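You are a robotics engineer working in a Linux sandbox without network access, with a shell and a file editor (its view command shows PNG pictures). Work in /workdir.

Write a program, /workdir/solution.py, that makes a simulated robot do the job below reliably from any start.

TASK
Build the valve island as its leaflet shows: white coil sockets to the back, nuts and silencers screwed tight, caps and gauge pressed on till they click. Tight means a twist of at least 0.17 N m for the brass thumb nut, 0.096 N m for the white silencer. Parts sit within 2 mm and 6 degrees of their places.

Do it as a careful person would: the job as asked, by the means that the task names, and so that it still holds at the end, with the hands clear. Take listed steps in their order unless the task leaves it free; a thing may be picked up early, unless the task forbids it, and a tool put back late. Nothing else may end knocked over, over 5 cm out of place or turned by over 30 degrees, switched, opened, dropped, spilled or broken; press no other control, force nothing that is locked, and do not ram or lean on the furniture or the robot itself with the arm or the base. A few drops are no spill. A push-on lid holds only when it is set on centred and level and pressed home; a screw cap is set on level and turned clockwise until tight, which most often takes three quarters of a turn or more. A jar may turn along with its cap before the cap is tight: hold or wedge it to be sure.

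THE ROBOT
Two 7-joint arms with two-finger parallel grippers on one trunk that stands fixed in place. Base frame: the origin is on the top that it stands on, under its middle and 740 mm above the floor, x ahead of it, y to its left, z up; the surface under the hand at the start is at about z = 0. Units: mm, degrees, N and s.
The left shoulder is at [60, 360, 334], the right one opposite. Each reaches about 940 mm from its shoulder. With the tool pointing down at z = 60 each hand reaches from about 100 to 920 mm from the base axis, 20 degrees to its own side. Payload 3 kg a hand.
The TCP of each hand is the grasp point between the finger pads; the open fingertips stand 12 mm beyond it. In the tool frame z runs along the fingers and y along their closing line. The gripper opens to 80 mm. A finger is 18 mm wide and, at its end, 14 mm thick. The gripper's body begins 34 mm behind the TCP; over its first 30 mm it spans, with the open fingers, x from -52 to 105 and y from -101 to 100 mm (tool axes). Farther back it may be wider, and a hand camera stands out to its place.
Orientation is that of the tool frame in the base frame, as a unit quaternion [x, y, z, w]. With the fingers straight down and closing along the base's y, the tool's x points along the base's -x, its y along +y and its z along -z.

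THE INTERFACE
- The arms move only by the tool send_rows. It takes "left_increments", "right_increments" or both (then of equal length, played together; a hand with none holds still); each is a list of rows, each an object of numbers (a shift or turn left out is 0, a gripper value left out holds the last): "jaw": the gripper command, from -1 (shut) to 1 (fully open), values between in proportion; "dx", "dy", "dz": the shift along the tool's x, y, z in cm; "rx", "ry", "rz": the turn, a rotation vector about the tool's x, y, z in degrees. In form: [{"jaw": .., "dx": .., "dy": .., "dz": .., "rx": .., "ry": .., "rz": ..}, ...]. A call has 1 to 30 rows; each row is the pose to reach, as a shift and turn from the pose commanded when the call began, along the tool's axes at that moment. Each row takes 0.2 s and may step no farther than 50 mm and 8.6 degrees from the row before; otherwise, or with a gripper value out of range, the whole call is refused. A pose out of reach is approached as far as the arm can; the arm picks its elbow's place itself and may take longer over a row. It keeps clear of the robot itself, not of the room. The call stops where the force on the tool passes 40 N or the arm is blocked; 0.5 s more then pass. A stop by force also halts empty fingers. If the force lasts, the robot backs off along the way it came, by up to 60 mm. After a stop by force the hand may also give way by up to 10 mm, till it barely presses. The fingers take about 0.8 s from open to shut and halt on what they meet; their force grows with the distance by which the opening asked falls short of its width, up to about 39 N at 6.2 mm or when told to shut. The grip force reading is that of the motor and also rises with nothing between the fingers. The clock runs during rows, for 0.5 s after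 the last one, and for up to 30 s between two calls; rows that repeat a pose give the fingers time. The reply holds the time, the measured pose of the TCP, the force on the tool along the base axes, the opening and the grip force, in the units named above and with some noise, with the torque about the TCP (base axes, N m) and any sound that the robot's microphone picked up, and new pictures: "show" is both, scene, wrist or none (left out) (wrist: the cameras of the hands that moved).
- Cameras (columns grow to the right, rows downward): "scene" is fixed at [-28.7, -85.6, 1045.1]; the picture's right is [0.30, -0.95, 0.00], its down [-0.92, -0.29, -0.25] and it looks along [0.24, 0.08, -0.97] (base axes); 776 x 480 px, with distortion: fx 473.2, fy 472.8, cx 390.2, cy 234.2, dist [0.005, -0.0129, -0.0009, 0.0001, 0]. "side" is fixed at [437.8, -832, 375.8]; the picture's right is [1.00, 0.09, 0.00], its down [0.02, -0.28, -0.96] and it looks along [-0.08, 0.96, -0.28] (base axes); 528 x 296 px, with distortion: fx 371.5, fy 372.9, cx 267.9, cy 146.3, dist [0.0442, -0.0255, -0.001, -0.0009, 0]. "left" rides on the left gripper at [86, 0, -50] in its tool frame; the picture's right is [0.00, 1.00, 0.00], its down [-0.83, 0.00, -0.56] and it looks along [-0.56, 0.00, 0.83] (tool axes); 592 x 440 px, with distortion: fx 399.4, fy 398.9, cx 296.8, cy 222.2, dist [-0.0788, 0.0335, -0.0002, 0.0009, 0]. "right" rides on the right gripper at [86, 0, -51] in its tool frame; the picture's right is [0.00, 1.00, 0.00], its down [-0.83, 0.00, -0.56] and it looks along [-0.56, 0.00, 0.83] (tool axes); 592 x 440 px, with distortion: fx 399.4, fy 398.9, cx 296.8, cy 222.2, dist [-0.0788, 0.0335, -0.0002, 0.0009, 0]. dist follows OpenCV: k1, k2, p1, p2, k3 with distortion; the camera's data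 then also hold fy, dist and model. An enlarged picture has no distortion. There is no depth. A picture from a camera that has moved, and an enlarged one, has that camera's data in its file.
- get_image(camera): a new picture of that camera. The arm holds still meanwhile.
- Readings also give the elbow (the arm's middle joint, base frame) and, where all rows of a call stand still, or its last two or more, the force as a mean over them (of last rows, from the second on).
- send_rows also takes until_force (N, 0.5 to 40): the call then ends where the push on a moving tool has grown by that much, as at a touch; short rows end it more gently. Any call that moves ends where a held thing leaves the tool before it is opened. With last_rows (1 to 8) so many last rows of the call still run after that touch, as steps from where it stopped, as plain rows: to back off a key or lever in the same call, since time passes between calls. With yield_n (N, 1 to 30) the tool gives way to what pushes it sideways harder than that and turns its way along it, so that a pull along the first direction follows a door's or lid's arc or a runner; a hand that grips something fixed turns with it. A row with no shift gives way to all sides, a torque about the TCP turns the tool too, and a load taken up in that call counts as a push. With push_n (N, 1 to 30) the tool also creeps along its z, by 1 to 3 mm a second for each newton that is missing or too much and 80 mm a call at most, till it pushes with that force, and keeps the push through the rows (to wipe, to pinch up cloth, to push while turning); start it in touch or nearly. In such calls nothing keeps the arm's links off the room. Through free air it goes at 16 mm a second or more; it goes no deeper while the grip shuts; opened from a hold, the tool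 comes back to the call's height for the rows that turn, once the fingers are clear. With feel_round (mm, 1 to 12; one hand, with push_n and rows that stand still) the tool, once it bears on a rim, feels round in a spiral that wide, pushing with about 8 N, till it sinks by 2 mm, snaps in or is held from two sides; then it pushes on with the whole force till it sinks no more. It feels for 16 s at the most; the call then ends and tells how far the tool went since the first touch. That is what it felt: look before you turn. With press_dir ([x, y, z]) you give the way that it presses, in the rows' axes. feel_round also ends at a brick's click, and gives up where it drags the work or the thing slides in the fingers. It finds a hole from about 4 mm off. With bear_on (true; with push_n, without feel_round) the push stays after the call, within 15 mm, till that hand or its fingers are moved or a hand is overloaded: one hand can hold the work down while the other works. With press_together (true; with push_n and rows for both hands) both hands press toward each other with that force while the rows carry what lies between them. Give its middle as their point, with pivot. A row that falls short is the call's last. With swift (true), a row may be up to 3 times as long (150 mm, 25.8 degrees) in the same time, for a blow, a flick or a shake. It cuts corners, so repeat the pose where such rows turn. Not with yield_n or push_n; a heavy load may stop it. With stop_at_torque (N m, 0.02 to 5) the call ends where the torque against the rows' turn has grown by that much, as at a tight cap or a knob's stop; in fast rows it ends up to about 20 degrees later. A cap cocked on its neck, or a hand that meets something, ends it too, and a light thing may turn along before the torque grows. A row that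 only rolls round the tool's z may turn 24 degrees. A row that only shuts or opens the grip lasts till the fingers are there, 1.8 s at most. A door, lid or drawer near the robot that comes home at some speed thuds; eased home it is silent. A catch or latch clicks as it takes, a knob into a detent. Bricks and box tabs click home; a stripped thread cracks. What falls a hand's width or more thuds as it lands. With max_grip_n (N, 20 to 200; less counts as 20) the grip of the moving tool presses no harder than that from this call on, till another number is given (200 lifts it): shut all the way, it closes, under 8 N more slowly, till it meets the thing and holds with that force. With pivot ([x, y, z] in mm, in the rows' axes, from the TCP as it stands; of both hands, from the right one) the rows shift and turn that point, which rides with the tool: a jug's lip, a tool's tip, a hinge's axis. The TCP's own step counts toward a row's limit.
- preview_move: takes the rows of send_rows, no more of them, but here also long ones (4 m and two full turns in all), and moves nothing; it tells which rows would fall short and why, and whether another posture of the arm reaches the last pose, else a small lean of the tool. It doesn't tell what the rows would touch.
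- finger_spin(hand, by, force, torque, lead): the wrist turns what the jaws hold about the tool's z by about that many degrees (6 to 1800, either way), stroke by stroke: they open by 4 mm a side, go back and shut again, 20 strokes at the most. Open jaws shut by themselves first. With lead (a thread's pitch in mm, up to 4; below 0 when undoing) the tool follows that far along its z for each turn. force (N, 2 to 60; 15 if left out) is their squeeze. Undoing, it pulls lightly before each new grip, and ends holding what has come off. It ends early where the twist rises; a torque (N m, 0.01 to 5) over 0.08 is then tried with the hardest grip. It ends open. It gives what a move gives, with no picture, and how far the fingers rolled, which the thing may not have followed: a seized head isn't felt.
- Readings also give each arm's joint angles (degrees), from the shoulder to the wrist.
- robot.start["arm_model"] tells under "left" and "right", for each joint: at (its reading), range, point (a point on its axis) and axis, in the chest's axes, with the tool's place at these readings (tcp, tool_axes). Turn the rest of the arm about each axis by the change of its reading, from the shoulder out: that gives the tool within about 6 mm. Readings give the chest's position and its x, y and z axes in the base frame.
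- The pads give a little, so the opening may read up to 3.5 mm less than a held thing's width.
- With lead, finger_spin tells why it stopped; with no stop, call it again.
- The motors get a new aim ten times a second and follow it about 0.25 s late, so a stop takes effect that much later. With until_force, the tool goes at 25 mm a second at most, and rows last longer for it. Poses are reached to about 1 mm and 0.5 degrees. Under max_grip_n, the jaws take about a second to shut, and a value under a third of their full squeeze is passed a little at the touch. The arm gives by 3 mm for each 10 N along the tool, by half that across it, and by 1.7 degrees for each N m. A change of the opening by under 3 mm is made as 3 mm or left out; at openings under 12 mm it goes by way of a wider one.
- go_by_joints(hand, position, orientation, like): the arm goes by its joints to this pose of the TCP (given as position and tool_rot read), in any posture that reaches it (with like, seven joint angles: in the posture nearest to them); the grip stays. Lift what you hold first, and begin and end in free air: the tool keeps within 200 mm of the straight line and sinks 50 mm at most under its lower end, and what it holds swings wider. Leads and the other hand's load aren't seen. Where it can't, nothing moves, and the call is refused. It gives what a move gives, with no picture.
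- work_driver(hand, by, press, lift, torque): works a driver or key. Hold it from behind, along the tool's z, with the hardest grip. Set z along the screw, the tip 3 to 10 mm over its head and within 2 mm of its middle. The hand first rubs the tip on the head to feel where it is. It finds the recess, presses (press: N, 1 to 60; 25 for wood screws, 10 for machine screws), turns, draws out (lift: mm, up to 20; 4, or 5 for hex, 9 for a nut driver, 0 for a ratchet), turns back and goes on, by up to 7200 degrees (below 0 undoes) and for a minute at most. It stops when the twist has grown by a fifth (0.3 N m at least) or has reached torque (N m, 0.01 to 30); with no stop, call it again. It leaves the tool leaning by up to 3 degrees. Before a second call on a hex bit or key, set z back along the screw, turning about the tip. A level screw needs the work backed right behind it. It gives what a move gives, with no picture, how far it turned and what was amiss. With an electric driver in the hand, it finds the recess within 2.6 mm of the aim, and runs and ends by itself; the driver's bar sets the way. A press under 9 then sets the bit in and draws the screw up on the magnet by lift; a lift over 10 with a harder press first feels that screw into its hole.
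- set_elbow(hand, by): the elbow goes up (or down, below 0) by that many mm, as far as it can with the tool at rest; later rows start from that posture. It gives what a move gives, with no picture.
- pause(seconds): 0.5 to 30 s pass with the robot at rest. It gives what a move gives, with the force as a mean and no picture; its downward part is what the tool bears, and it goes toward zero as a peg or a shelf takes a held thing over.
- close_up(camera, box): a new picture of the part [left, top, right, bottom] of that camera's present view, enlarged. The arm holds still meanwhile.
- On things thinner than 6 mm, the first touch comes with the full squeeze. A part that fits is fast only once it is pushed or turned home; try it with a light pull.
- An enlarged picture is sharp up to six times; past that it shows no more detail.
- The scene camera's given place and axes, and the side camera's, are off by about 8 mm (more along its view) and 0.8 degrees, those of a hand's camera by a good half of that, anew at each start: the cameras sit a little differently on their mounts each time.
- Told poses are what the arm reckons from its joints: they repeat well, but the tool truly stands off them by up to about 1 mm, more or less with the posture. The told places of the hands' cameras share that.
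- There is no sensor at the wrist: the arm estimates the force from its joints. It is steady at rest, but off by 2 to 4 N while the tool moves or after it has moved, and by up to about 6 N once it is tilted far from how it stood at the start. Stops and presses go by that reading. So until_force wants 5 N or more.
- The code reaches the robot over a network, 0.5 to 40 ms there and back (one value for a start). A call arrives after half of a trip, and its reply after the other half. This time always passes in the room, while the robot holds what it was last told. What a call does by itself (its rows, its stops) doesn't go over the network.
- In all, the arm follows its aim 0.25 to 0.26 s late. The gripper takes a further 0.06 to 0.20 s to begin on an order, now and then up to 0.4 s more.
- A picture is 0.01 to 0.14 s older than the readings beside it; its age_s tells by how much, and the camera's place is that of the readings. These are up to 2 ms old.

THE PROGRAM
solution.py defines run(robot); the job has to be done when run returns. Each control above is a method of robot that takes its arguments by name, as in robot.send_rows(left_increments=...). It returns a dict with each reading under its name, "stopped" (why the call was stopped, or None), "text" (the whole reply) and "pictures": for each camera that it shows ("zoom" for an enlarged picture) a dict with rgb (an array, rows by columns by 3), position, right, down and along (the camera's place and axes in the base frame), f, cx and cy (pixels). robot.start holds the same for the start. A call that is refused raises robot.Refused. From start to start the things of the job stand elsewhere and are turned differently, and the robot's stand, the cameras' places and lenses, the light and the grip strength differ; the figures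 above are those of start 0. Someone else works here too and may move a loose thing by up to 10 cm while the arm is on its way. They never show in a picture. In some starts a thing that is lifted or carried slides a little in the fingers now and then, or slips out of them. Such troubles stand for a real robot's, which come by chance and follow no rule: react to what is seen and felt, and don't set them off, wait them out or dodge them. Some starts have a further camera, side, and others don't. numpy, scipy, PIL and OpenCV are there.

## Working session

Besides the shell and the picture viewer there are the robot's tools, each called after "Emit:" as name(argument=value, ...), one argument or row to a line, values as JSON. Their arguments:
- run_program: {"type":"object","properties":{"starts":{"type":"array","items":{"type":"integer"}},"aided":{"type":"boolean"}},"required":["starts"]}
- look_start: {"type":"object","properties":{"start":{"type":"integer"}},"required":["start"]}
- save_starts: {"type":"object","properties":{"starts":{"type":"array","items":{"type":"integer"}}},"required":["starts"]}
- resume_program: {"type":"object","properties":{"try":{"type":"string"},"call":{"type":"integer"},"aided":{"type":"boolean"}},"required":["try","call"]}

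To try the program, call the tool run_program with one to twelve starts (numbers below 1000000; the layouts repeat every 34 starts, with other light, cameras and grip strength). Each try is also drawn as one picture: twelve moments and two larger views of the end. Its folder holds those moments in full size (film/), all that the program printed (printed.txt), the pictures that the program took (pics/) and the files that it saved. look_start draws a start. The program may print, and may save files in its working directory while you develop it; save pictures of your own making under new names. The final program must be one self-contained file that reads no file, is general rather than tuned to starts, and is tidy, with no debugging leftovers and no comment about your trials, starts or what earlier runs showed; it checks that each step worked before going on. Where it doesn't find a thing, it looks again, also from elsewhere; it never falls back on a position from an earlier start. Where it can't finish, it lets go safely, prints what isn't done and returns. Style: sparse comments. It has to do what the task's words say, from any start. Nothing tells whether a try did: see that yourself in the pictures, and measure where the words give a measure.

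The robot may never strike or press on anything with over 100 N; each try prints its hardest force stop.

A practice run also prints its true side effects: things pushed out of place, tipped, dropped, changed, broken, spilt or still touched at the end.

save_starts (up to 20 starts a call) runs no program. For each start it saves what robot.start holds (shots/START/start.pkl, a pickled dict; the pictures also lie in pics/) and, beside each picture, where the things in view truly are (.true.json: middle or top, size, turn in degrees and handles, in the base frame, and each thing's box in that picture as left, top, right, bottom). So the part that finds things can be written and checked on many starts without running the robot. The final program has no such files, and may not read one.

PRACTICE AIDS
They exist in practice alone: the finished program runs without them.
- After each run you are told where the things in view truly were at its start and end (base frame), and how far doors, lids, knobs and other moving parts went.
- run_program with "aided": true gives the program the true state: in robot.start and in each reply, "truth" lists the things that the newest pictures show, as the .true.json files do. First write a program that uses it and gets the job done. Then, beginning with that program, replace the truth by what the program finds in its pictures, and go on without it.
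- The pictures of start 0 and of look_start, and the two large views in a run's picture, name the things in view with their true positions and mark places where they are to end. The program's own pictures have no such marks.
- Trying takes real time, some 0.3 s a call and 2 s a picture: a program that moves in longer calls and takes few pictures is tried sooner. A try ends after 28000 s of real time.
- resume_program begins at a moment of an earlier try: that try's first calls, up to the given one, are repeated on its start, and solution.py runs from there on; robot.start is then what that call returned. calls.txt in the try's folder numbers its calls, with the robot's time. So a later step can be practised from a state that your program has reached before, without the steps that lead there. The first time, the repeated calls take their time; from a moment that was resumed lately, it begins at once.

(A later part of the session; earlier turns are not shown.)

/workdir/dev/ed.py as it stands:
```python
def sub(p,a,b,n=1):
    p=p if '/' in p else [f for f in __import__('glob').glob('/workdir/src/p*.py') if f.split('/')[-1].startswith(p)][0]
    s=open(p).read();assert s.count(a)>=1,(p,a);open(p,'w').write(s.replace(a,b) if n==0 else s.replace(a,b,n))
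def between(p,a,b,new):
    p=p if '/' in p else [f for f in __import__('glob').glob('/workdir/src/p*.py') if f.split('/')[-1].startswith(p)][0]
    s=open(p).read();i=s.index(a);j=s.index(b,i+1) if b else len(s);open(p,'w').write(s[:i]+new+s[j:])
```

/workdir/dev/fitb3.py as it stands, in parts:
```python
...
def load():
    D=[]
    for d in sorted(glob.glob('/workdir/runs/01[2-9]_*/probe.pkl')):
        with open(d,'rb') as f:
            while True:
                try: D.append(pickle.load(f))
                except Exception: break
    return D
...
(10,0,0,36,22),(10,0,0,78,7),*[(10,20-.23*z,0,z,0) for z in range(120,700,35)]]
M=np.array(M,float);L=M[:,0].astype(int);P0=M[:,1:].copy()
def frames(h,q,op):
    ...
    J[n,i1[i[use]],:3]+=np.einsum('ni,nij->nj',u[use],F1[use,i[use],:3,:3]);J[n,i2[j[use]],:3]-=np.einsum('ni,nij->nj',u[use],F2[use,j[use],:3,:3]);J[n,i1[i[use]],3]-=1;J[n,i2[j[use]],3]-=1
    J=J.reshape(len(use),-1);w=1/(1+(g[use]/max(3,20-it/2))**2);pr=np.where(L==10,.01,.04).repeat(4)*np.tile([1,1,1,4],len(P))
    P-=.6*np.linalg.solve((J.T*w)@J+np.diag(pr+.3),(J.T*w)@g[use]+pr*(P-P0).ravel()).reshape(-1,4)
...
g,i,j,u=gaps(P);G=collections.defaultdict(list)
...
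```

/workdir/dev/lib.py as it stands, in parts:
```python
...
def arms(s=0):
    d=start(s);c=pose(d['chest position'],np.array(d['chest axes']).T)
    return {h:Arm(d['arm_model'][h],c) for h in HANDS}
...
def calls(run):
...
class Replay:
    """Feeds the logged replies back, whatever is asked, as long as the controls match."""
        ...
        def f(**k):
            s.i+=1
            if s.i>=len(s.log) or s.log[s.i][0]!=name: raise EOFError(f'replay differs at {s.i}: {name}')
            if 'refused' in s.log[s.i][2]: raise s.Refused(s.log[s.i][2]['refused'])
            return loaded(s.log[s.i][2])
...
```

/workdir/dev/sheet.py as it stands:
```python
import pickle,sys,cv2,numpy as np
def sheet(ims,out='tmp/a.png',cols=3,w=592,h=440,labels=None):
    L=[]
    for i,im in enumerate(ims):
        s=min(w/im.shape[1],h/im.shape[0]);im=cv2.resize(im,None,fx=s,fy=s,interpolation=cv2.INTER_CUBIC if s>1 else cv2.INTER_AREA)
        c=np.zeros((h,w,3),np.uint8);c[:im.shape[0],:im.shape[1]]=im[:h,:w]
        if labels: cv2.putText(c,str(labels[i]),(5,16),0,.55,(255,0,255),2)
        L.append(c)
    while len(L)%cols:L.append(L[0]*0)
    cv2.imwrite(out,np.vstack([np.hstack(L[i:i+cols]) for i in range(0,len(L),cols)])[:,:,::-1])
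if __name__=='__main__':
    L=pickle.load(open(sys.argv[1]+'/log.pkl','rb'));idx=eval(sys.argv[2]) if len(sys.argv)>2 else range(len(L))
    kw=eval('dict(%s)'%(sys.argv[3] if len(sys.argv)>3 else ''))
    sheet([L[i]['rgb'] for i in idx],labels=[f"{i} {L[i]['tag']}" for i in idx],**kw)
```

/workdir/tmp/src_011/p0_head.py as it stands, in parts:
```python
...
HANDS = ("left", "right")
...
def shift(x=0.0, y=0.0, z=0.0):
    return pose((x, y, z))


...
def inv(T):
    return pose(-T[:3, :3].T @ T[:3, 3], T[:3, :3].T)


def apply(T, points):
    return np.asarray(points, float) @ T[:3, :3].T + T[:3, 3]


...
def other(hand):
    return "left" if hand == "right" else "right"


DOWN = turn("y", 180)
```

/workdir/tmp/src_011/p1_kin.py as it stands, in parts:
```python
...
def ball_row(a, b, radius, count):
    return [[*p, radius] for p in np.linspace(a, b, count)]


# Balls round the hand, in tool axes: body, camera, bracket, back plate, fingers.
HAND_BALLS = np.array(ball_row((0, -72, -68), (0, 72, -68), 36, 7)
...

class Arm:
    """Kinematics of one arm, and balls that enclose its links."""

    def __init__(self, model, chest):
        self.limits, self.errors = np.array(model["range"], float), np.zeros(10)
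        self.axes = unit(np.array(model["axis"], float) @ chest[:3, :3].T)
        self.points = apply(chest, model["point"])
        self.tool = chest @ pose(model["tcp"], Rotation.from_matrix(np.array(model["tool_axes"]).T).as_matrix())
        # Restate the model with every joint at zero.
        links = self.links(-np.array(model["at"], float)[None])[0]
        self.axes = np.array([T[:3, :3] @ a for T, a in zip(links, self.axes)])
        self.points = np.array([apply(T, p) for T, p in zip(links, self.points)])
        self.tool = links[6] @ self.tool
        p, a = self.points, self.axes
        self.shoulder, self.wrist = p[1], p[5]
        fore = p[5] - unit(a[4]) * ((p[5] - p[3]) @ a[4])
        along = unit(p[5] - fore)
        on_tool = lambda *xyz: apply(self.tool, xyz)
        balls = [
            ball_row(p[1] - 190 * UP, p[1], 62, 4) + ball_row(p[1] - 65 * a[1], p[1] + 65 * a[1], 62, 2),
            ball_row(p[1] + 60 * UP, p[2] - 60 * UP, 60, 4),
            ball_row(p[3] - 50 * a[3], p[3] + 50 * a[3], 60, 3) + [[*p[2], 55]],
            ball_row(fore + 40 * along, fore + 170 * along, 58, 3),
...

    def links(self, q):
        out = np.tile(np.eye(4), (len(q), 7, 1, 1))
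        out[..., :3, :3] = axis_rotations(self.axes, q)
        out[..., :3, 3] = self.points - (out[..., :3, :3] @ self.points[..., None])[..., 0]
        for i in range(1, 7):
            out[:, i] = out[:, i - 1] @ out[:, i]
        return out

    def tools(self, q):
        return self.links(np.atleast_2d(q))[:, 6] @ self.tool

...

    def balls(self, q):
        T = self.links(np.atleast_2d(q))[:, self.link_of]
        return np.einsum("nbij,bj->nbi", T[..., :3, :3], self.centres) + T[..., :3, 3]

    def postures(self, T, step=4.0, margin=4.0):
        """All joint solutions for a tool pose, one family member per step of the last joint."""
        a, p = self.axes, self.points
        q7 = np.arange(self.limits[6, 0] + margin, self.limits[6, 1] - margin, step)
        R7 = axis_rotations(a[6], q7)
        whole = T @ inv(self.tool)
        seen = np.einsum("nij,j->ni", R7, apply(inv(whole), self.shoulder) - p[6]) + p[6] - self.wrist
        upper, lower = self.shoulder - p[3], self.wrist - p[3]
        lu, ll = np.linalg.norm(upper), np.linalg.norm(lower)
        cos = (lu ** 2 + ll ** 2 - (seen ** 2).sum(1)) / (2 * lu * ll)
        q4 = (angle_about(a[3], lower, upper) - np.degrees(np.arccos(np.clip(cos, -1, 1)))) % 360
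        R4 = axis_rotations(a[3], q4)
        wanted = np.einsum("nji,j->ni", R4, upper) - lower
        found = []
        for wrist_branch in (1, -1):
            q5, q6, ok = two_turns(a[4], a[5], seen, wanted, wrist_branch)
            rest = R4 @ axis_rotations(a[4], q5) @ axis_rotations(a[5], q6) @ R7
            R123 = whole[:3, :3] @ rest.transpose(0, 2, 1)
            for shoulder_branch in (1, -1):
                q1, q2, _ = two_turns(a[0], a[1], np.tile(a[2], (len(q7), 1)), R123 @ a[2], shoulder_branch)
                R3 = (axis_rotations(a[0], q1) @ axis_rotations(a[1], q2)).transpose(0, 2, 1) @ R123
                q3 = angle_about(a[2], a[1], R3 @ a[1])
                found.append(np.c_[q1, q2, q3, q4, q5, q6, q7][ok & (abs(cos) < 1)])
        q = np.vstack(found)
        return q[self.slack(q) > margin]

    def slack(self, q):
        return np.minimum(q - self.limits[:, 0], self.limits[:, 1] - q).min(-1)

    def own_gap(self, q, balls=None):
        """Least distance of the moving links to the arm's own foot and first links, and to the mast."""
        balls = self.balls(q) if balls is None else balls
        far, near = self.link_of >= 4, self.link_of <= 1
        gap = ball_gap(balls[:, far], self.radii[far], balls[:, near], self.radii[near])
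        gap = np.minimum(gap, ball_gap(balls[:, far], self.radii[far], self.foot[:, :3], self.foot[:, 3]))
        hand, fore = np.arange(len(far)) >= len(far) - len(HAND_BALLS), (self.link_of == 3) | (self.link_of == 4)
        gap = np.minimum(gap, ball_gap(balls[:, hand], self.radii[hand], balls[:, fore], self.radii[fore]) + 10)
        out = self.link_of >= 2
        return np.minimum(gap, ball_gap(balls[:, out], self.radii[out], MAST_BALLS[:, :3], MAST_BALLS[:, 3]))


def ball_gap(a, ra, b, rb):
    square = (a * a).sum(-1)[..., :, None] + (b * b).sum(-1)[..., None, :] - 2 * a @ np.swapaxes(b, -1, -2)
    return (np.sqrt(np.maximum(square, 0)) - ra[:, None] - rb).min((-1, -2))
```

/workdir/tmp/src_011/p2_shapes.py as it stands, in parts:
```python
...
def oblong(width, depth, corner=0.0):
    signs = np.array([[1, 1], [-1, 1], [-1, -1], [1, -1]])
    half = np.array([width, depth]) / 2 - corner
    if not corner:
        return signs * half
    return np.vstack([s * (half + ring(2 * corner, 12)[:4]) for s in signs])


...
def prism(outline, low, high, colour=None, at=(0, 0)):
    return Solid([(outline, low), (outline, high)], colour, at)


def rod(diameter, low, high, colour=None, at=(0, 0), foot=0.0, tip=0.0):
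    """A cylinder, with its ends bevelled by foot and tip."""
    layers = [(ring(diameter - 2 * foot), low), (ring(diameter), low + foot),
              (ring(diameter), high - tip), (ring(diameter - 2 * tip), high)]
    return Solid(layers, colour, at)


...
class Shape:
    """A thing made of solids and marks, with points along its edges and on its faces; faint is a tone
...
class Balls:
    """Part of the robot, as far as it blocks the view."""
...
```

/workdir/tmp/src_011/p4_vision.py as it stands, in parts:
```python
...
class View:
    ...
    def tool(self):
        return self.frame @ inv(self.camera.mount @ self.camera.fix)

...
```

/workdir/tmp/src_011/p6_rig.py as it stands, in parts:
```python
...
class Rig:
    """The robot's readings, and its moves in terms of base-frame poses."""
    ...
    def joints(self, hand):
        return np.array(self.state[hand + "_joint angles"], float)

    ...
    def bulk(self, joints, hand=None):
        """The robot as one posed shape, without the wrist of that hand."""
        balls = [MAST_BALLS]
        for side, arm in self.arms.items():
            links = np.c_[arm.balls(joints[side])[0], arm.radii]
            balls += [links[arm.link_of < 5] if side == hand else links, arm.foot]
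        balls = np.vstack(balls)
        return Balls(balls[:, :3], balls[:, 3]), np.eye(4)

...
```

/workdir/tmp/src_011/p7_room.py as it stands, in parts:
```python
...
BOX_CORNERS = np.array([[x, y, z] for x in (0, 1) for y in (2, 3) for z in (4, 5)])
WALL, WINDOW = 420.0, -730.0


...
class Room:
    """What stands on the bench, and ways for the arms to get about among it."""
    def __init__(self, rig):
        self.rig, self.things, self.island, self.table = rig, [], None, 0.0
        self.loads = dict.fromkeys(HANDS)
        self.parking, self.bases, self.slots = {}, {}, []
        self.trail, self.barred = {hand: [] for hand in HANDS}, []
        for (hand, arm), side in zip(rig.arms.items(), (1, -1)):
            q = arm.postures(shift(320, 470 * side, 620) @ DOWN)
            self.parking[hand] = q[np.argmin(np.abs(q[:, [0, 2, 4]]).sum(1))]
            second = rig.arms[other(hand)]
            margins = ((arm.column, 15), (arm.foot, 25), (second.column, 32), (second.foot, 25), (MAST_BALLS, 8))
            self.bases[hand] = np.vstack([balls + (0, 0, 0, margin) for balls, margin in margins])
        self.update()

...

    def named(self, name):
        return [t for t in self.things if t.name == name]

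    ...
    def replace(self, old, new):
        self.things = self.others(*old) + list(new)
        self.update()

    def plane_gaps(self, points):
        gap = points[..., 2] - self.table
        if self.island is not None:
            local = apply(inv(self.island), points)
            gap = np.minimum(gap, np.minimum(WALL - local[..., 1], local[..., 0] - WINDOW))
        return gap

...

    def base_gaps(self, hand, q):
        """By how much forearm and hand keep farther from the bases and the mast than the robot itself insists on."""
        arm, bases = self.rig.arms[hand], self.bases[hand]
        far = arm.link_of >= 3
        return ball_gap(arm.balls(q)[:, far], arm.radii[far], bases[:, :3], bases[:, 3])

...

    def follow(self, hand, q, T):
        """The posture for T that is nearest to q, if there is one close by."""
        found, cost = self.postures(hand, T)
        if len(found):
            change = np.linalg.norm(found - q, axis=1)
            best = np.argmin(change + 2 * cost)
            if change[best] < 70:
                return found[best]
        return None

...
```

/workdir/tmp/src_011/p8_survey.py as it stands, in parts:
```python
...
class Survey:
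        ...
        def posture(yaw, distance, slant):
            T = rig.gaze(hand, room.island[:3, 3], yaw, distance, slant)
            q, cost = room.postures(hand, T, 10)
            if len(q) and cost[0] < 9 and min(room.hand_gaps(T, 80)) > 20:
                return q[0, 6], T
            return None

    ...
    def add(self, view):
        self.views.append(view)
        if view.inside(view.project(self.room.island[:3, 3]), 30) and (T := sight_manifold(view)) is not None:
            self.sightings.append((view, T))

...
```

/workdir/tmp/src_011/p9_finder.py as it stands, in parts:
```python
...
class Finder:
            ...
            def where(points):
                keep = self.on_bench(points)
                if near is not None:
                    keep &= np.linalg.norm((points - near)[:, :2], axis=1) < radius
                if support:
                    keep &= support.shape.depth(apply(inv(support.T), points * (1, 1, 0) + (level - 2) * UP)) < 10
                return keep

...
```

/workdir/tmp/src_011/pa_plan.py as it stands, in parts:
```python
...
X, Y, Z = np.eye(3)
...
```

View /workdir/tmp/a.png

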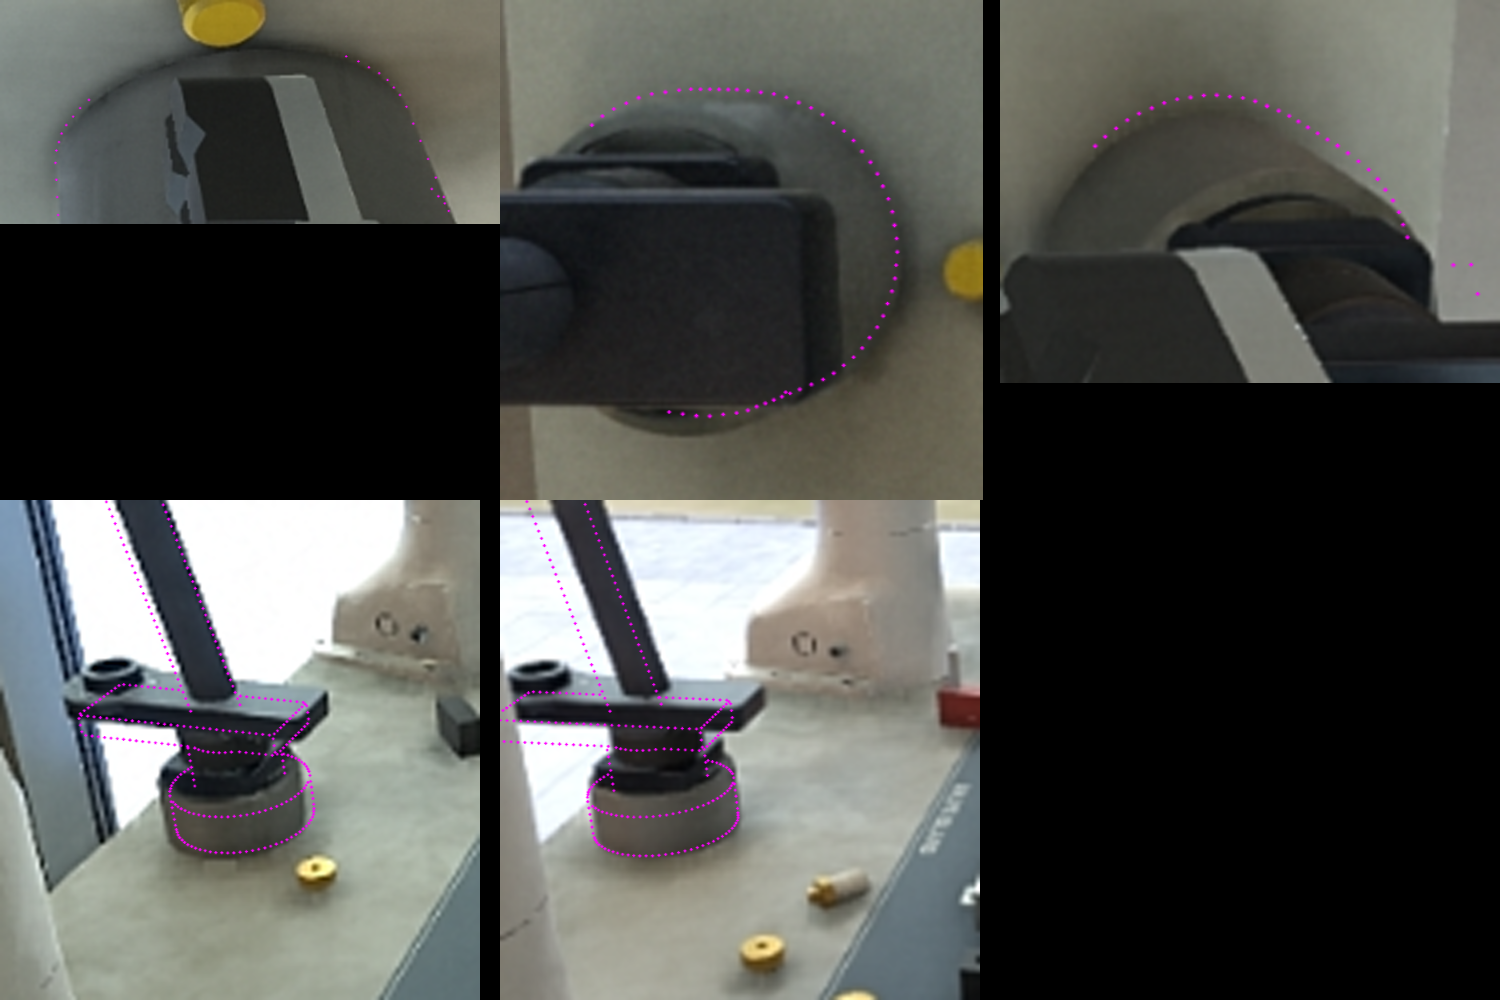

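```bash
cd /workdir/dev; cp -r ../src ../tmp/src_011b; cat ed.py; cat > e1.py <<'E'
from ed import *
between('p1','# Balls round the hand, in tool axes','class Arm:','''# Balls, as centre and radius, that fill the foot and each link; from the shoulder, with every joint at zero.
FOOT_BALLS = np.array([[3, 0, -277, 76], [7, 0, -226, 72], [-69, 0, -265, 76]], float)
LINK_BALLS = [[[-3, 0, -146, 45], [-5, 0, -72, 50], [-3, 0, 5, 56], [-8, -76, 6, 47], [-7, -55, -30, 42]],
              [[0, 75, 18, 54], [0, 0, 70, 56], [0, 0, 140, 56], [0, 37, 70, 56]],
              [[0, 0, 250, 56], [82, 0, 316, 56], [80, 52, 317, 55], [41, 28, 283, 56]],
              [[82, -56, 316, 56], [5, 0, 386, 55], [41, -28, 350, 56]],
              [[0, 0, 490, 55], [15, 10, 547, 53], [0, 45, 625, 42], [4, 80, 715, 42]],
              [[9, 0, 707, 59], [-44, 0, 700, 46], [-82, 0, 661, 43], [-82, 0, 701, 45]]]
# The same in tool axes for the flange, the gripper's body, the camera, the back plate and a shut finger.
HAND_BALLS = ([[0, 0, -139, 42]] + ball_row((0, -68, -108), (0, 68, -108), 23, 2)
              + ball_row((0, -68, -86), (0, 68, -86), 26, 4) + ball_row((0, -82, -52), (0, 82, -52), 19, 5)
              + [[96, -8, -61, 5], [96, 8, -61, 5], [84, 0, -50, 13], [-25, 0, -61, 28]])
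FINGER_BALLS = np.array([[0, 9, 7, 6], [0, 12, -22, 12]], float)
# The camera mast and its head, in the base frame.
MAST_BALLS = np.array(ball_row((0, 0, 105), (-162, 0, 800), 20, 22) + [[-175, 0, 890, 110]], float)


''')
between('p1','        p, a = self.points, self.axes\n        self.shoulder','    def links(','''        self.shoulder, self.wrist = self.points[1], self.points[5]
        hand = np.vstack([HAND_BALLS, FINGER_BALLS, FINGER_BALLS * (1, -1, 1, 1)])
        balls = np.vstack([np.vstack(LINK_BALLS) + (*self.shoulder, 0), np.c_[apply(self.tool, hand[:, :3]), hand[:, 3]]])
        self.link_of = np.repeat(range(7), [*map(len, LINK_BALLS), len(hand)])
        self.centres, self.radii, self.foot = balls[:, :3], balls[:, 3], FOOT_BALLS + (*self.shoulder, 0)
        self.spread = np.outer(np.r_[np.zeros(len(balls) - 4), 0.5, 0.5, -0.5, -0.5], self.tool[:3, 1])

''')
between('p1','    def balls(self, q):','    def postures(','''    def balls(self, q, opening=40.0):
        T = self.links(np.atleast_2d(q))[:, self.link_of]
        return np.einsum("nbij,bj->nbi", T[..., :3, :3], self.centres + opening * self.spread) + T[..., :3, 3]

    def bulk(self, q):
        """The foot's and the links' balls in one posture."""
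        return np.vstack([self.foot, np.c_[self.balls(q)[0], self.radii]])

''')
between('p1','    def own_gap(','def ball_gap','''    def own_gap(self, balls, near, far):
        """Least distance from the links up to near to those from far on."""
        near, far = self.link_of <= near, self.link_of >= far
        return ball_gap(balls[:, far], self.radii[far], balls[:, near], self.radii[near])


''')
between('p6','        balls = [MAST_BALLS]','        return Balls(','''        balls = [MAST_BALLS, [[0, 0, 15, 48], [0, 0, 70, 38]], ball_row((-95, 0, 100), (45, 0, 100), 30, 5)]
        for side, arm in self.arms.items():
            balls.append(arm.bulk(joints[side])[:len(arm.foot) + (arm.link_of < (5 if side == hand else 7)).sum()])
        balls = np.vstack(balls)
''')
sub('p7','WALL, WINDOW = 420.0, -730.0\n','''# In the island's frame: the back wall, the window, and the upper edge of its sill.
WALL, WINDOW, SILL = 420.0, -730.0, (-605.0, 135.0)
# What the robot itself keeps between its parts, and about how well the balls tell that.
MARGIN, DOUBT = 30.0, 8.0
MAST_FOOT = [rod(104, 0, 46), prism(oblong(76, 76), 46, 86), prism(oblong(170, 58), 86, 105, at=(-22, 0))]
''')
between('p7','        self.parking, self.bases, self.slots','    def named(','''        self.parking, self.slots, self.trail, self.barred = {}, [], {hand: [] for hand in HANDS}, []
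        for (hand, arm), side in zip(rig.arms.items(), (1, -1)):
            q = arm.postures(shift(320, 470 * side, 620) @ DOWN)
            self.parking[hand] = q[np.argmin(np.abs(q[:, [0, 2, 4]]).sum(1))]
        columns = [rod(width, 0, height, at=arm.shoulder[:2]) for arm in rig.arms.values()
                   for width, height in ((144, 140), (112, 300))]
        self.stand = np.vstack([Shape(MAST_FOOT, spacing=4).cloud, Shape(columns, spacing=8).cloud])
        self.update()

    def update(self):
        """To be called when things have come, gone or moved."""
        cloud = np.vstack([apply(t.T, t.shape.cloud) for t in self.things] + [self.stand])
        self.cloud, self.tree, self.tall = cloud.T.copy(), cKDTree(cloud), cKDTree(cloud[cloud[:, 2] > self.table + 60])

''')
sub('p7','''            local = apply(inv(self.island), points)
            gap = np.minimum(gap, np.minimum(WALL - local[..., 1], local[..., 0] - WINDOW))
''','''            u, v, z = np.moveaxis(apply(inv(self.island), points), -1, 0)
            sill = np.hypot((u - SILL[0]).clip(0), (z - SILL[1]).clip(0))
            gap = np.min([gap, WALL - v, u - WINDOW, sill], 0)
''')
between('p7','    def base_gaps(','    def follow(','''    def spare(self, hand, balls, beside=None):
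        """By how much the arm keeps farther from the robot's parts than the robot insists on, with the other arm
        parked or at beside."""
        arm, second = self.rig.arms[hand], self.rig.arms[other(hand)]
        fixed = np.vstack([second.bulk(self.parking[other(hand)] if beside is None else beside), arm.foot,
                           MAST_BALLS - (0, 0, 0, MARGIN - 7)])
        out = arm.link_of >= 2
        gaps = [ball_gap(balls[:, out], arm.radii[out], fixed[:, :3], fixed[:, 3]),
                arm.own_gap(balls, 0, 4), arm.own_gap(balls, 1, 5), arm.own_gap(balls, 3, 6)]
        return np.min(gaps, 0) - MARGIN

    def arm_gaps(self, hand, q, opening=40.0, beside=None):
        """For each posture, the room from the arm's links to things and walls, and what it has to spare."""
        arm = self.rig.arms[hand]
        balls, links = arm.balls(q, opening), (arm.link_of >= 2) & (arm.link_of <= 5)
        room = np.minimum(self.plane_gaps(balls[:, links]),
                          self.tall.query(balls[:, links], distance_upper_bound=150)[0]) - arm.radii[links]
        return np.minimum(room.min(1), arm.own_gap(balls, 4, 6) + 10) - 10, self.spare(hand, balls, beside)

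    def postures(self, hand, T, least=0.0, opening=40.0):
        """The postures that reach T with room to spare, the cost of each and what it spares, the cheapest first."""
        arm = self.rig.arms[hand]
        q = arm.postures(T, 6.0)
        if not len(q):
            return q, np.zeros(0), np.zeros(0)
        gap, spare = self.arm_gaps(hand, q, opening)
        cost = (12 * np.exp(-arm.slack(q) / 10) + 6 * np.exp(-(q[:, 3] - arm.limits[3, 0]) / 25)
                + 8 * np.exp(-gap.clip(0) / 20) + 8 * np.exp(-spare.clip(-DOUBT) / 12)
                + (q[:, 2] / 60) ** 2 + (q[:, 4] / 70) ** 2 + 3 * (q[:, 5] < -10))
        order = [i for i in np.argsort(cost) if min(gap[i], spare[i] + DOUBT) > least]
        return q[order], cost[order], spare[order]

''')
E
grep -n "room.postures(" -A3 ../src/p8_survey.py ../src/p9_finder.py
```

```text
def sub(p,a,b,n=1):
    p=p if '/' in p else [f for f in __import__('glob').glob('/workdir/src/p*.py') if f.split('/')[-1].startswith(p)][0]
    s=open(p).read();assert s.count(a)>=1,(p,a);open(p,'w').write(s.replace(a,b) if n==0 else s.replace(a,b,n))
def between(p,a,b,new):
    p=p if '/' in p else [f for f in __import__('glob').glob('/workdir/src/p*.py') if f.split('/')[-1].startswith(p)][0]
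    s=open(p).read();i=s.index(a);j=s.index(b,i+1) if b else len(s);open(p,'w').write(s[:i]+new+s[j:])
../src/p8_survey.py:90:            q, cost = room.postures(hand, T, 10)
../src/p8_survey.py-91-            if len(q) and cost[0] < 9 and min(room.hand_gaps(T, 80)) > 20:
../src/p8_survey.py-92-                return q[0, 6], T
../src/p8_survey.py-93-            return None
--
../src/p8_survey.py:155:                    q, cost = room.postures(hand, T, 15)
../src/p8_survey.py-156-                    if len(q) and cost[0] < 7 and min(room.hand_gaps(T, 80)) > 24:
../src/p8_survey.py-157-                        view = copy.copy(rig.lenses[hand])
../src/p8_survey.py-158-                        view.locate(T @ rig.cameras[hand].mount)
--
../src/p9_finder.py:114:            q, cost = room.postures(hand, T, 10)
../src/p9_finder.py-115-            eye = (T @ rig.cameras[hand].mount)[:3, 3]
../src/p9_finder.py-116-            if len(q) and min(room.hand_gaps(T, 80)) > 20:
../src/p9_finder.py-117-                blocked = any(t.shape.hides(apply(inv(t.T), [point + 15 * UP]), apply(inv(t.T), eye))[0]
```

```bash
cd /workdir/dev; python3 e1.py; cat > t105.py <<'E'
from lib import *
np.set_printoptions(precision=0)
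R=Replay('011_start44');room=Room(Rig(R));A=room.rig.arms
sp=lambda h,q,op,qo=None:room.spare(h,A[h].balls(q,op),qo)
D=[r for r in pickle.load(open('/workdir/tmp/probe.pkl','rb')) if 'q' in r and r['kind']!='trouble']
pc=lambda v:np.percentile(v,[0,1,5,25,50,75,95,99,100])
for k in('own','other'):
    print(k,pc([sp(r['h'],r['q'],r['op'],r['qo'])[0] for r in D if r['kind']==k and 'meet' in r['text'] and not r['stopped'] and np.linalg.norm((r['aim']-r['T'])[:3,3])>2.5]))
print('free',pc([sp(r['h'],r['q0'],r['op'],r['qo'])[0] for r in D if r['kind']!='mast']))
acc,ref=[],[]
for d in sorted(glob.glob('/workdir/runs/01[01]*_start*')):
    C=[]
    with open(d+'/calls.pkl','rb') as f:
        while True:
            try: C.append(pickle.load(f))
            except Exception: break
    st=dict(C[0][2])
    for name,a,r,dt in C[1:]:
        if name=='go_by_joints':
            h=a['hand'];q=np.linspace(st[h+'_joint angles'],a['like'],10);s=sp(h,q,st[h+'_opening'],np.array(st[other(h)+'_joint angles']))
            x=(s[0],s.min(),s[-1],A[h].slack(q[-1]),np.abs(q[0]-q[-1]).max())
            if 'refused' in r: ref.append((x,d[-2:],r['refused'][:25],q[-1],A[h].tools(q[-1])[0][:3,3]))
            else: acc.append(x)
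        if 'refused' not in r: st.update(r)
acc=np.array(acc);X=np.array([r[0] for r in ref]);print(len(acc),len(ref))
for k,nm in ((1,'min'),(2,'end')):
    b=[-99,-16,-8,-4,0,4,8,12,16,24,40,999];print(nm,b,np.histogram(acc[:,k],b)[0],np.histogram(X[:,k],b)[0])
seen=set()
for r in ref:
    if r[0][1]>12 and (r[1],tuple((r[4]/60).round())) not in seen: seen.add((r[1],tuple((r[4]/60).round())));print(np.array(r[0]),*r[1:])
E
timeout 550 python3 t105.py | sed -e 's/  */ /g' -e 's/\. / /g' | head -50
```

```text
own [-37 -28 -17 -6 -0 4 11 17 21.]
other [-24 -20 -12 -3 1 5 9 12 15.]
free [-30 0 7 23 41 65 98 117 141.]
5382 326
min [-99, -16, -8, -4, 0, 4, 8, 12, 16, 24, 40, 999] [ 0 5 6 2 14 22 28 26 100 259 4920] [ 5 11 27 11 27 30 4 6 16 42 147]
end [-99, -16, -8, -4, 0, 4, 8, 12, 16, 24, 40, 999] [ 0 2 1 1 5 11 11 12 45 147 5147] [ 4 10 27 8 20 28 6 2 11 28 182]
[30 24 24 5 9.] 35 it found no way there; no [-142 58 99 169 -52 59 88.] [ 316 -423 145.]
[38 38 91 16 50.] 35 it found no way there; no [ 41 5 -47 158 -62 14 55.] [ 451 -379 102.]
[45 43 88 17 50.] 35 it found no way there; no [ 47 15 -52 157 -65 2 60.] [ 449 -365 74.]
[70 61 89 19 54.] 35 it found no way there; no [ 52 17 -57 155 -72 -3 68.] [ 463 -357 84.]
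[ 86 86 129 22 48.] 35 it found no way there; no [ 34 4 -37 152 -57 10 79.] [ 517 -343 145.]
[ 24 24 181 30 51.] 36 it found no way there; no [ 47 7 -22 144 81 15 -34.] [520 183 155.]
[ 24 24 159 26 47.] 36 it found no way there; no [ 21 -19 -22 148 86 15 -37.] [560 391 329.]
[ 24 24 169 28 54.] 36 it found no way there; no [ 13 -24 -26 146 88 22 -37.] [557 470 384.]
[ 24 24 128 20 45.] 36 it found no way there; no [ 30 -24 -20 154 86 10 -37.] [523 312 314.]
[ 24 24 164 27 58.] 36 it found no way there; no [ 18 -31 -20 147 78 26 -35.] [553 363 443.]
[ 24 24 159 26 47.] 36 it found no way there; no [ 21 -19 -22 148 86 15 -34.] [559 390 330.]
[ 24 24 169 28 60.] 36 it found no way there; no [ 30 -14 -20 146 95 28 -34.] [559 247 311.]
[140 75 75 3 73.] 38 it found no way there; no [ 19 -16 -29 156 158 -30 40.] [306 447 190.]
[130 123 124 18 47.] 38 it found no way there; no [ -1 -17 -15 156 111 -9 49.] [410 569 241.]
[66 66 95 13 43.] 38 it found no way there; no [-13 -23 -2 161 112 -10 70.] [382 558 253.]
[ 75 75 157 25 75.] 38 it found no way there; no [-17 -5 -5 149 83 5 40.] [480 603 223.]
[ 75 75 178 30 74.] 38 it found no way there; no [-15 -13 -8 144 84 18 40.] [535 576 325.]
[128 115 115 18 51.] 38 it found no way there; no [ 8 -17 -25 156 107 -10 -128.] [411 570 234.]
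[57 57 80 10 59.] 38 it found no way there; no [-14 -32 -3 164 101 -4 -92.] [398 565 303.]
[ 70 70 178 30 77.] 38 it found no way there; no [ 7 -14 -28 144 79 18 -136.] [541 563 315.]
[137 57 57 55 34.] 40 it found no way there; no [ 51 44 29 89 -24 54 -62.] [ 248 -317 142.]
[143 60 60 58 33.] 40 it found no way there; no [ 49 41 33 88 -25 58 -62.] [ 248 -317 182.]
[264 57 57 63 37.] 41 it found no way there; no [ 66 28 10 111 8 41 -86.] [ 208 -254 143.]
[ 13 13 161 21 67.] 43 it found no way there; no [ 50 -4 3 153 -81 -0 73.] [261 -52 200.]
[ 13 13 156 26 65.] 43 it found no way there; no [ 57 -13 -3 148 -82 13 73.] [319 -68 294.]
[ 13 13 172 26 67.] 43 it found no way there; no [ 42 -4 9 148 -80 3 70.] [310 -62 223.]
[207 207 239 44 59.] 46 it found no way there; no [ 2 -55 -11 128 24 84 50.] [ 355 -355 640.]
[266 21 21 59 42.] 39 it found no way there; no [ 74 40 2 89 -2 51 -73.] [ 230 -324 142.]
[201 37 37 66 44.] 39 it found no way there; no [ 74 33 3 86 -2 61 -73.] [ 230 -324 232.]
[91 25 25 63 27.] 39 it found no way there; no [ 74 36 2 88 -2 55 -73.] [ 230 -324 182.]
[247 28 39 34 66.] 39 it found no way there; no [ 90 7 -1 140 11 41 -145.] [ 59 -99 144.]
[269 56 56 59 43.] 39 it found no way there; no [75 40 -3 88 3 52 41.] [ 274 -314 142.]
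[ 44 34 39 39 156.] 39 it found no way there; no [ 67 60 15 61 -42 127 -25.] [ 314 -154 167.]
[ 39 36 36 47 150.] 39 it found no way there; no [ 70 52 11 61 -41 132 -31.] [ 314 -154 257.]
[30 30 95 13 65.] 39 it found no way there; no [-40 -1 35 161 -71 2 34.] [ 442 -319 126.]
[ 30 30 100 14 68.] 39 it found no way there; no [-37 -15 29 160 -68 16 38.] [ 471 -411 197.]
[ 30 30 120 17 64.] 39 it found no way there; no [-48 2 47 157 -73 2 42.] [ 474 -290 140.]
[ 30 30 164 27 47.] 39 it found no way there; no [-23 -18 11 147 -93 15 37.] [ 558 -435 335.]
[ 30 30 194 33 51.] 39 it found no way there; no [-39 -11 31 141 -98 18 31.] [ 594 -415 310.]
[47 47 84 12 78.] 39 it found no way there; no [-37 8 42 162 -77 -5 55.] [ 388 -208 101.]
[104 60 60 62 26.] 42 it found no way there; no [ 74 37 -3 92 2 50 -109.] [ 273 -300 147.]
[59 22 31 10 38.] 44 it found no way there; no [-53 73 93 164 -60 119 29.] [202 275 145.]
[208 69 69 10 78.] 45 it found no way there; no [ -20 -10 31 159 -154 -17 -103.] [311 265 146.]
[159 130 130 16 43.] 45 it found no way there; no [ -37 -16 63 146 -121 -17 -91.] [395 92 220.]
```

```bash
cd /workdir/dev; cat > t106.py <<'E'
from lib import *
import collections
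np.set_printoptions(precision=0)
R=Replay('011_start44');room=Room(Rig(R));A=room.rig.arms
def parts(h,q,op,qo):
    a=A[h];b=a.balls(q,op);o=A[other(h)].bulk(qo);out=a.link_of>=2;g=lambda f:ball_gap(b[:,out],a.radii[out],f[:,:3],f[:,3])
    return np.array([g(o[:3]),g(o[3:]),g(a.foot),g(MAST_BALLS)+23,a.own_gap(b,0,4),a.own_gap(b,1,5),a.own_gap(b,3,6),a.own_gap(b,4,6)+30])-30
N=['ofoot','oarm','foot','mast','L1','L2','L4','L5phys']
D=[r for r in pickle.load(open('/workdir/tmp/probe.pkl','rb')) if 'q' in r and r['kind']!='trouble'];G=collections.defaultdict(list)
for r in D:
    if r['kind']!='mast' and 'meet' in r['text'] and not r['stopped'] and np.linalg.norm((r['aim']-r['T'])[:3,3])>2.5:
        p=parts(r['h'],r['q'],r['op'],r['qo'])[:7,0];G[N[p.argmin()]].append(p.min())
for k,v in G.items(): print(k,len(v),np.percentile(v,[0,5,25,50,75,95,100]))
H=[]
for d in sorted(glob.glob('/workdir/runs/01[01]*_start*')):
    C=[]
    with open(d+'/calls.pkl','rb') as f:
        while True:
            try: C.append(pickle.load(f))
            except Exception: break
    st=dict(C[0][2])
    for name,a,r,dt in C[1:]:
        if name=='go_by_joints':
            h=a['hand'];q=np.linspace(st[h+'_joint angles'],a['like'],10);p=parts(h,q,st[h+'_opening'],np.array(st[other(h)+'_joint angles']))
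            H.append(('refused' in r,p,q,h,d[-2:],st[h+'_opening'],np.array(r.get(h+'_joint angles',q[-1]))))
        if 'refused' not in r: st.update(r)
pickle.dump(H,open('/workdir/tmp/hops.pkl','wb'))
ref=np.array([x[0] for x in H]);m=np.array([x[1][:,1:].min(1) for x in H]);b=[-99,-8,0,8,16,24,40,60,80,100,999];print(b)
for k,nm in enumerate(N): print(nm,np.histogram(m[~ref,k],b)[0],np.histogram(m[ref,k],b)[0])
E
timeout 550 python3 t106.py | sed -e 's/  */ /g' -e 's/\. / /g' | head -50
```

```text
ofoot 253 [-21 -12 -1 3 6 10 15.]
oarm 158 [-24 -12 -5 -2 1 6 12.]
L2 103 [-5 -3 -0 1 6 16 21.]
foot 249 [-30 -13 -6 -1 3 9 13.]
L1 132 [-37 -21 -11 -5 3 9 18.]
mast 7 [-6 -5 -1 1 4 4 4.]
[-99, -8, 0, 8, 16, 24, 40, 60, 80, 100, 999]
ofoot [ 0 0 0 0 1 18 53 158 197 4955] [ 0 0 0 0 0 8 38 52 37 191]
oarm [ 0 3 15 26 40 123 211 228 223 4513] [ 5 35 38 9 10 22 33 5 0 169]
foot [ 0 0 2 4 8 29 35 57 52 5195] [ 1 4 1 1 7 7 3 26 19 257]
mast [ 0 0 1 2 5 26 48 70 104 5126] [ 9 0 18 15 7 9 30 3 14 221]
L1 [ 2 0 7 6 11 36 106 142 239 4833] [ 0 1 9 2 1 9 28 25 23 228]
L2 [ 0 0 5 16 22 73 122 131 196 4817] [ 0 1 9 6 3 11 34 13 22 227]
L4 [ 0 0 5 9 10 61 69 110 138 4980] [ 0 1 9 5 3 9 31 10 12 246]
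L5phys [ 0 0 2 2 1 1715 3662 0 0 0] [ 0 0 1 0 1 97 227 0 0 0]
```

```bash
cd /workdir/dev; python3 - <<'E'
s=open('fitb3.py').read()
a=s.index("M=[(-1");b=s.index("M=np.array(M,float)")
s=s[:a]+"M=[(-1,*b) for b in FOOT_BALLS]+[(i,*b) for i,r in enumerate(LINK_BALLS) for b in r]+[(7,*b) for b in HAND_BALLS]+[(8,*b) for b in FINGER_BALLS]+[(10,0,0,2000,1)]\nS=[x for x in S if x[5]!='mast']\n"+s[b:]
s=s.replace(".01,.04",".01,.08").replace("w=1/(1+(g[use]/max(3,20-it/2))**2)","w=1/(1+(g[use]/max(6,20-it/2))**2)*np.where(g[use]<0,1.5,1)")
open('fitb4.py','w').write(s)
E
timeout 550 python3 fitb4.py | sed -e 's/  */ /g' -e 's/\. / /g'
```

```text
0 [-21 -14 -4 0 4 9 14.] [-41 -33.]
13 [-10 -6 -2 1 3 8 14.] [-13 -5.]
26 [-9 -6 -1 1 4 8 14.] [-13 -5.]
39 [-10 -6 -1 1 4 9 14.] [-13 -4.]
52 [-10 -6 -1 1 4 9 14.] [-13 -4.]
(4, 0, '') 58 [-5 -2 5 9.]; (4, 0, 'o') 30 [-4 -3 2 5.]; (4, 1, 'o') 5 [ 2 2 13 15.]; (5, 0, '') 49 [-4 -3 5 7.]; (5, 0, 'o') 23 [-2 -0 3 4.]; (5, 1, '') 91 [-3 -2 7 19.]; (5, 1, 'o') 14 [-10 -6 1 8.]; (7, -1, '') 250 [-12 -7 7 47.]; (7, -1, 'o') 482 [-11 -3 7 64.]; (7, 0, '') 21 [-5 -4 8 10.]; (7, 0, 'o') 55 [-10 -3 3 7.]; (7, 1, '') 15 [-4 -1 20 22.]; (7, 1, 'o') 17 [-3 -2 2 4.]; (8, -1, '') 197 [-18 -6 5 14.]; (8, -1, 'o') 205 [-13 -2 7 62.]; (8, 0, 'o') 1 [1 1 1 1.]
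-1[4, 4, -277, 73]x234; -1[3, 1, -231, 76]x816; -1[-68, 2, -259, 73]x59; 0[-2, -1, -147, 40]x19; 0[-18, 13, -60, 45]x4; 0[-6, 6, 11, 55]x13; 0[-8, -81, 10, 42]x171; 0[-8, -75, -20, 34]x27; 1[0, 75, 19, 53]x141; 1[0, 0, 70, 56]x0; 1[0, 0, 140, 56]x0; 1[0, 37, 70, 56]x0; 2[0, 0, 250, 56]x0; 2[82, 0, 316, 56]x0; 2[80, 52, 317, 55]x0; 2[41, 28, 283, 56]x0; 3[82, -56, 316, 56]x0; 3[5, 0, 386, 55]x0; 3[41, -28, 350, 56]x0; 4[0, 0, 490, 55]x0; 4[64, 25, 508, 52]x57; 4[-5, 14, 626, 34]x0; 4[8, 94, 720, 30]x34; 5[11, 0, 709, 61]x104; 5[-44, 0, 700, 46]x0; 5[-83, 1, 663, 42]x33; 5[-76, -3, 703, 51]x40; 7[2, 6, -143, 41]x6; 7[2, -63, -104, 29]x9; 7[-6, 78, -112, 19]x8; 7[0, -68, -86, 26]x0; 7[0, -23, -86, 26]x0; 7[0, 23, -86, 26]x0; 7[5, 65, -84, 26]x4; 7[2, -79, -50, 20]x146; 7[0, -41, -52, 19]x0; 7[0, 0, -52, 19]x0; 7[0, 41, -52, 19]x0; 7[-1, 86, -44, 16]x133; 7[100, -10, -57, 1]x175; 7[106, 10, -61, -2]x83; 7[105, 5, -54, -4]x114; 7[-16, 0, -62, 38]x151; 8[0, 8, 2, 11]x387; 8[0, 12, -22, 12]x0; 10[0, 0, 2000, 1]x0
```

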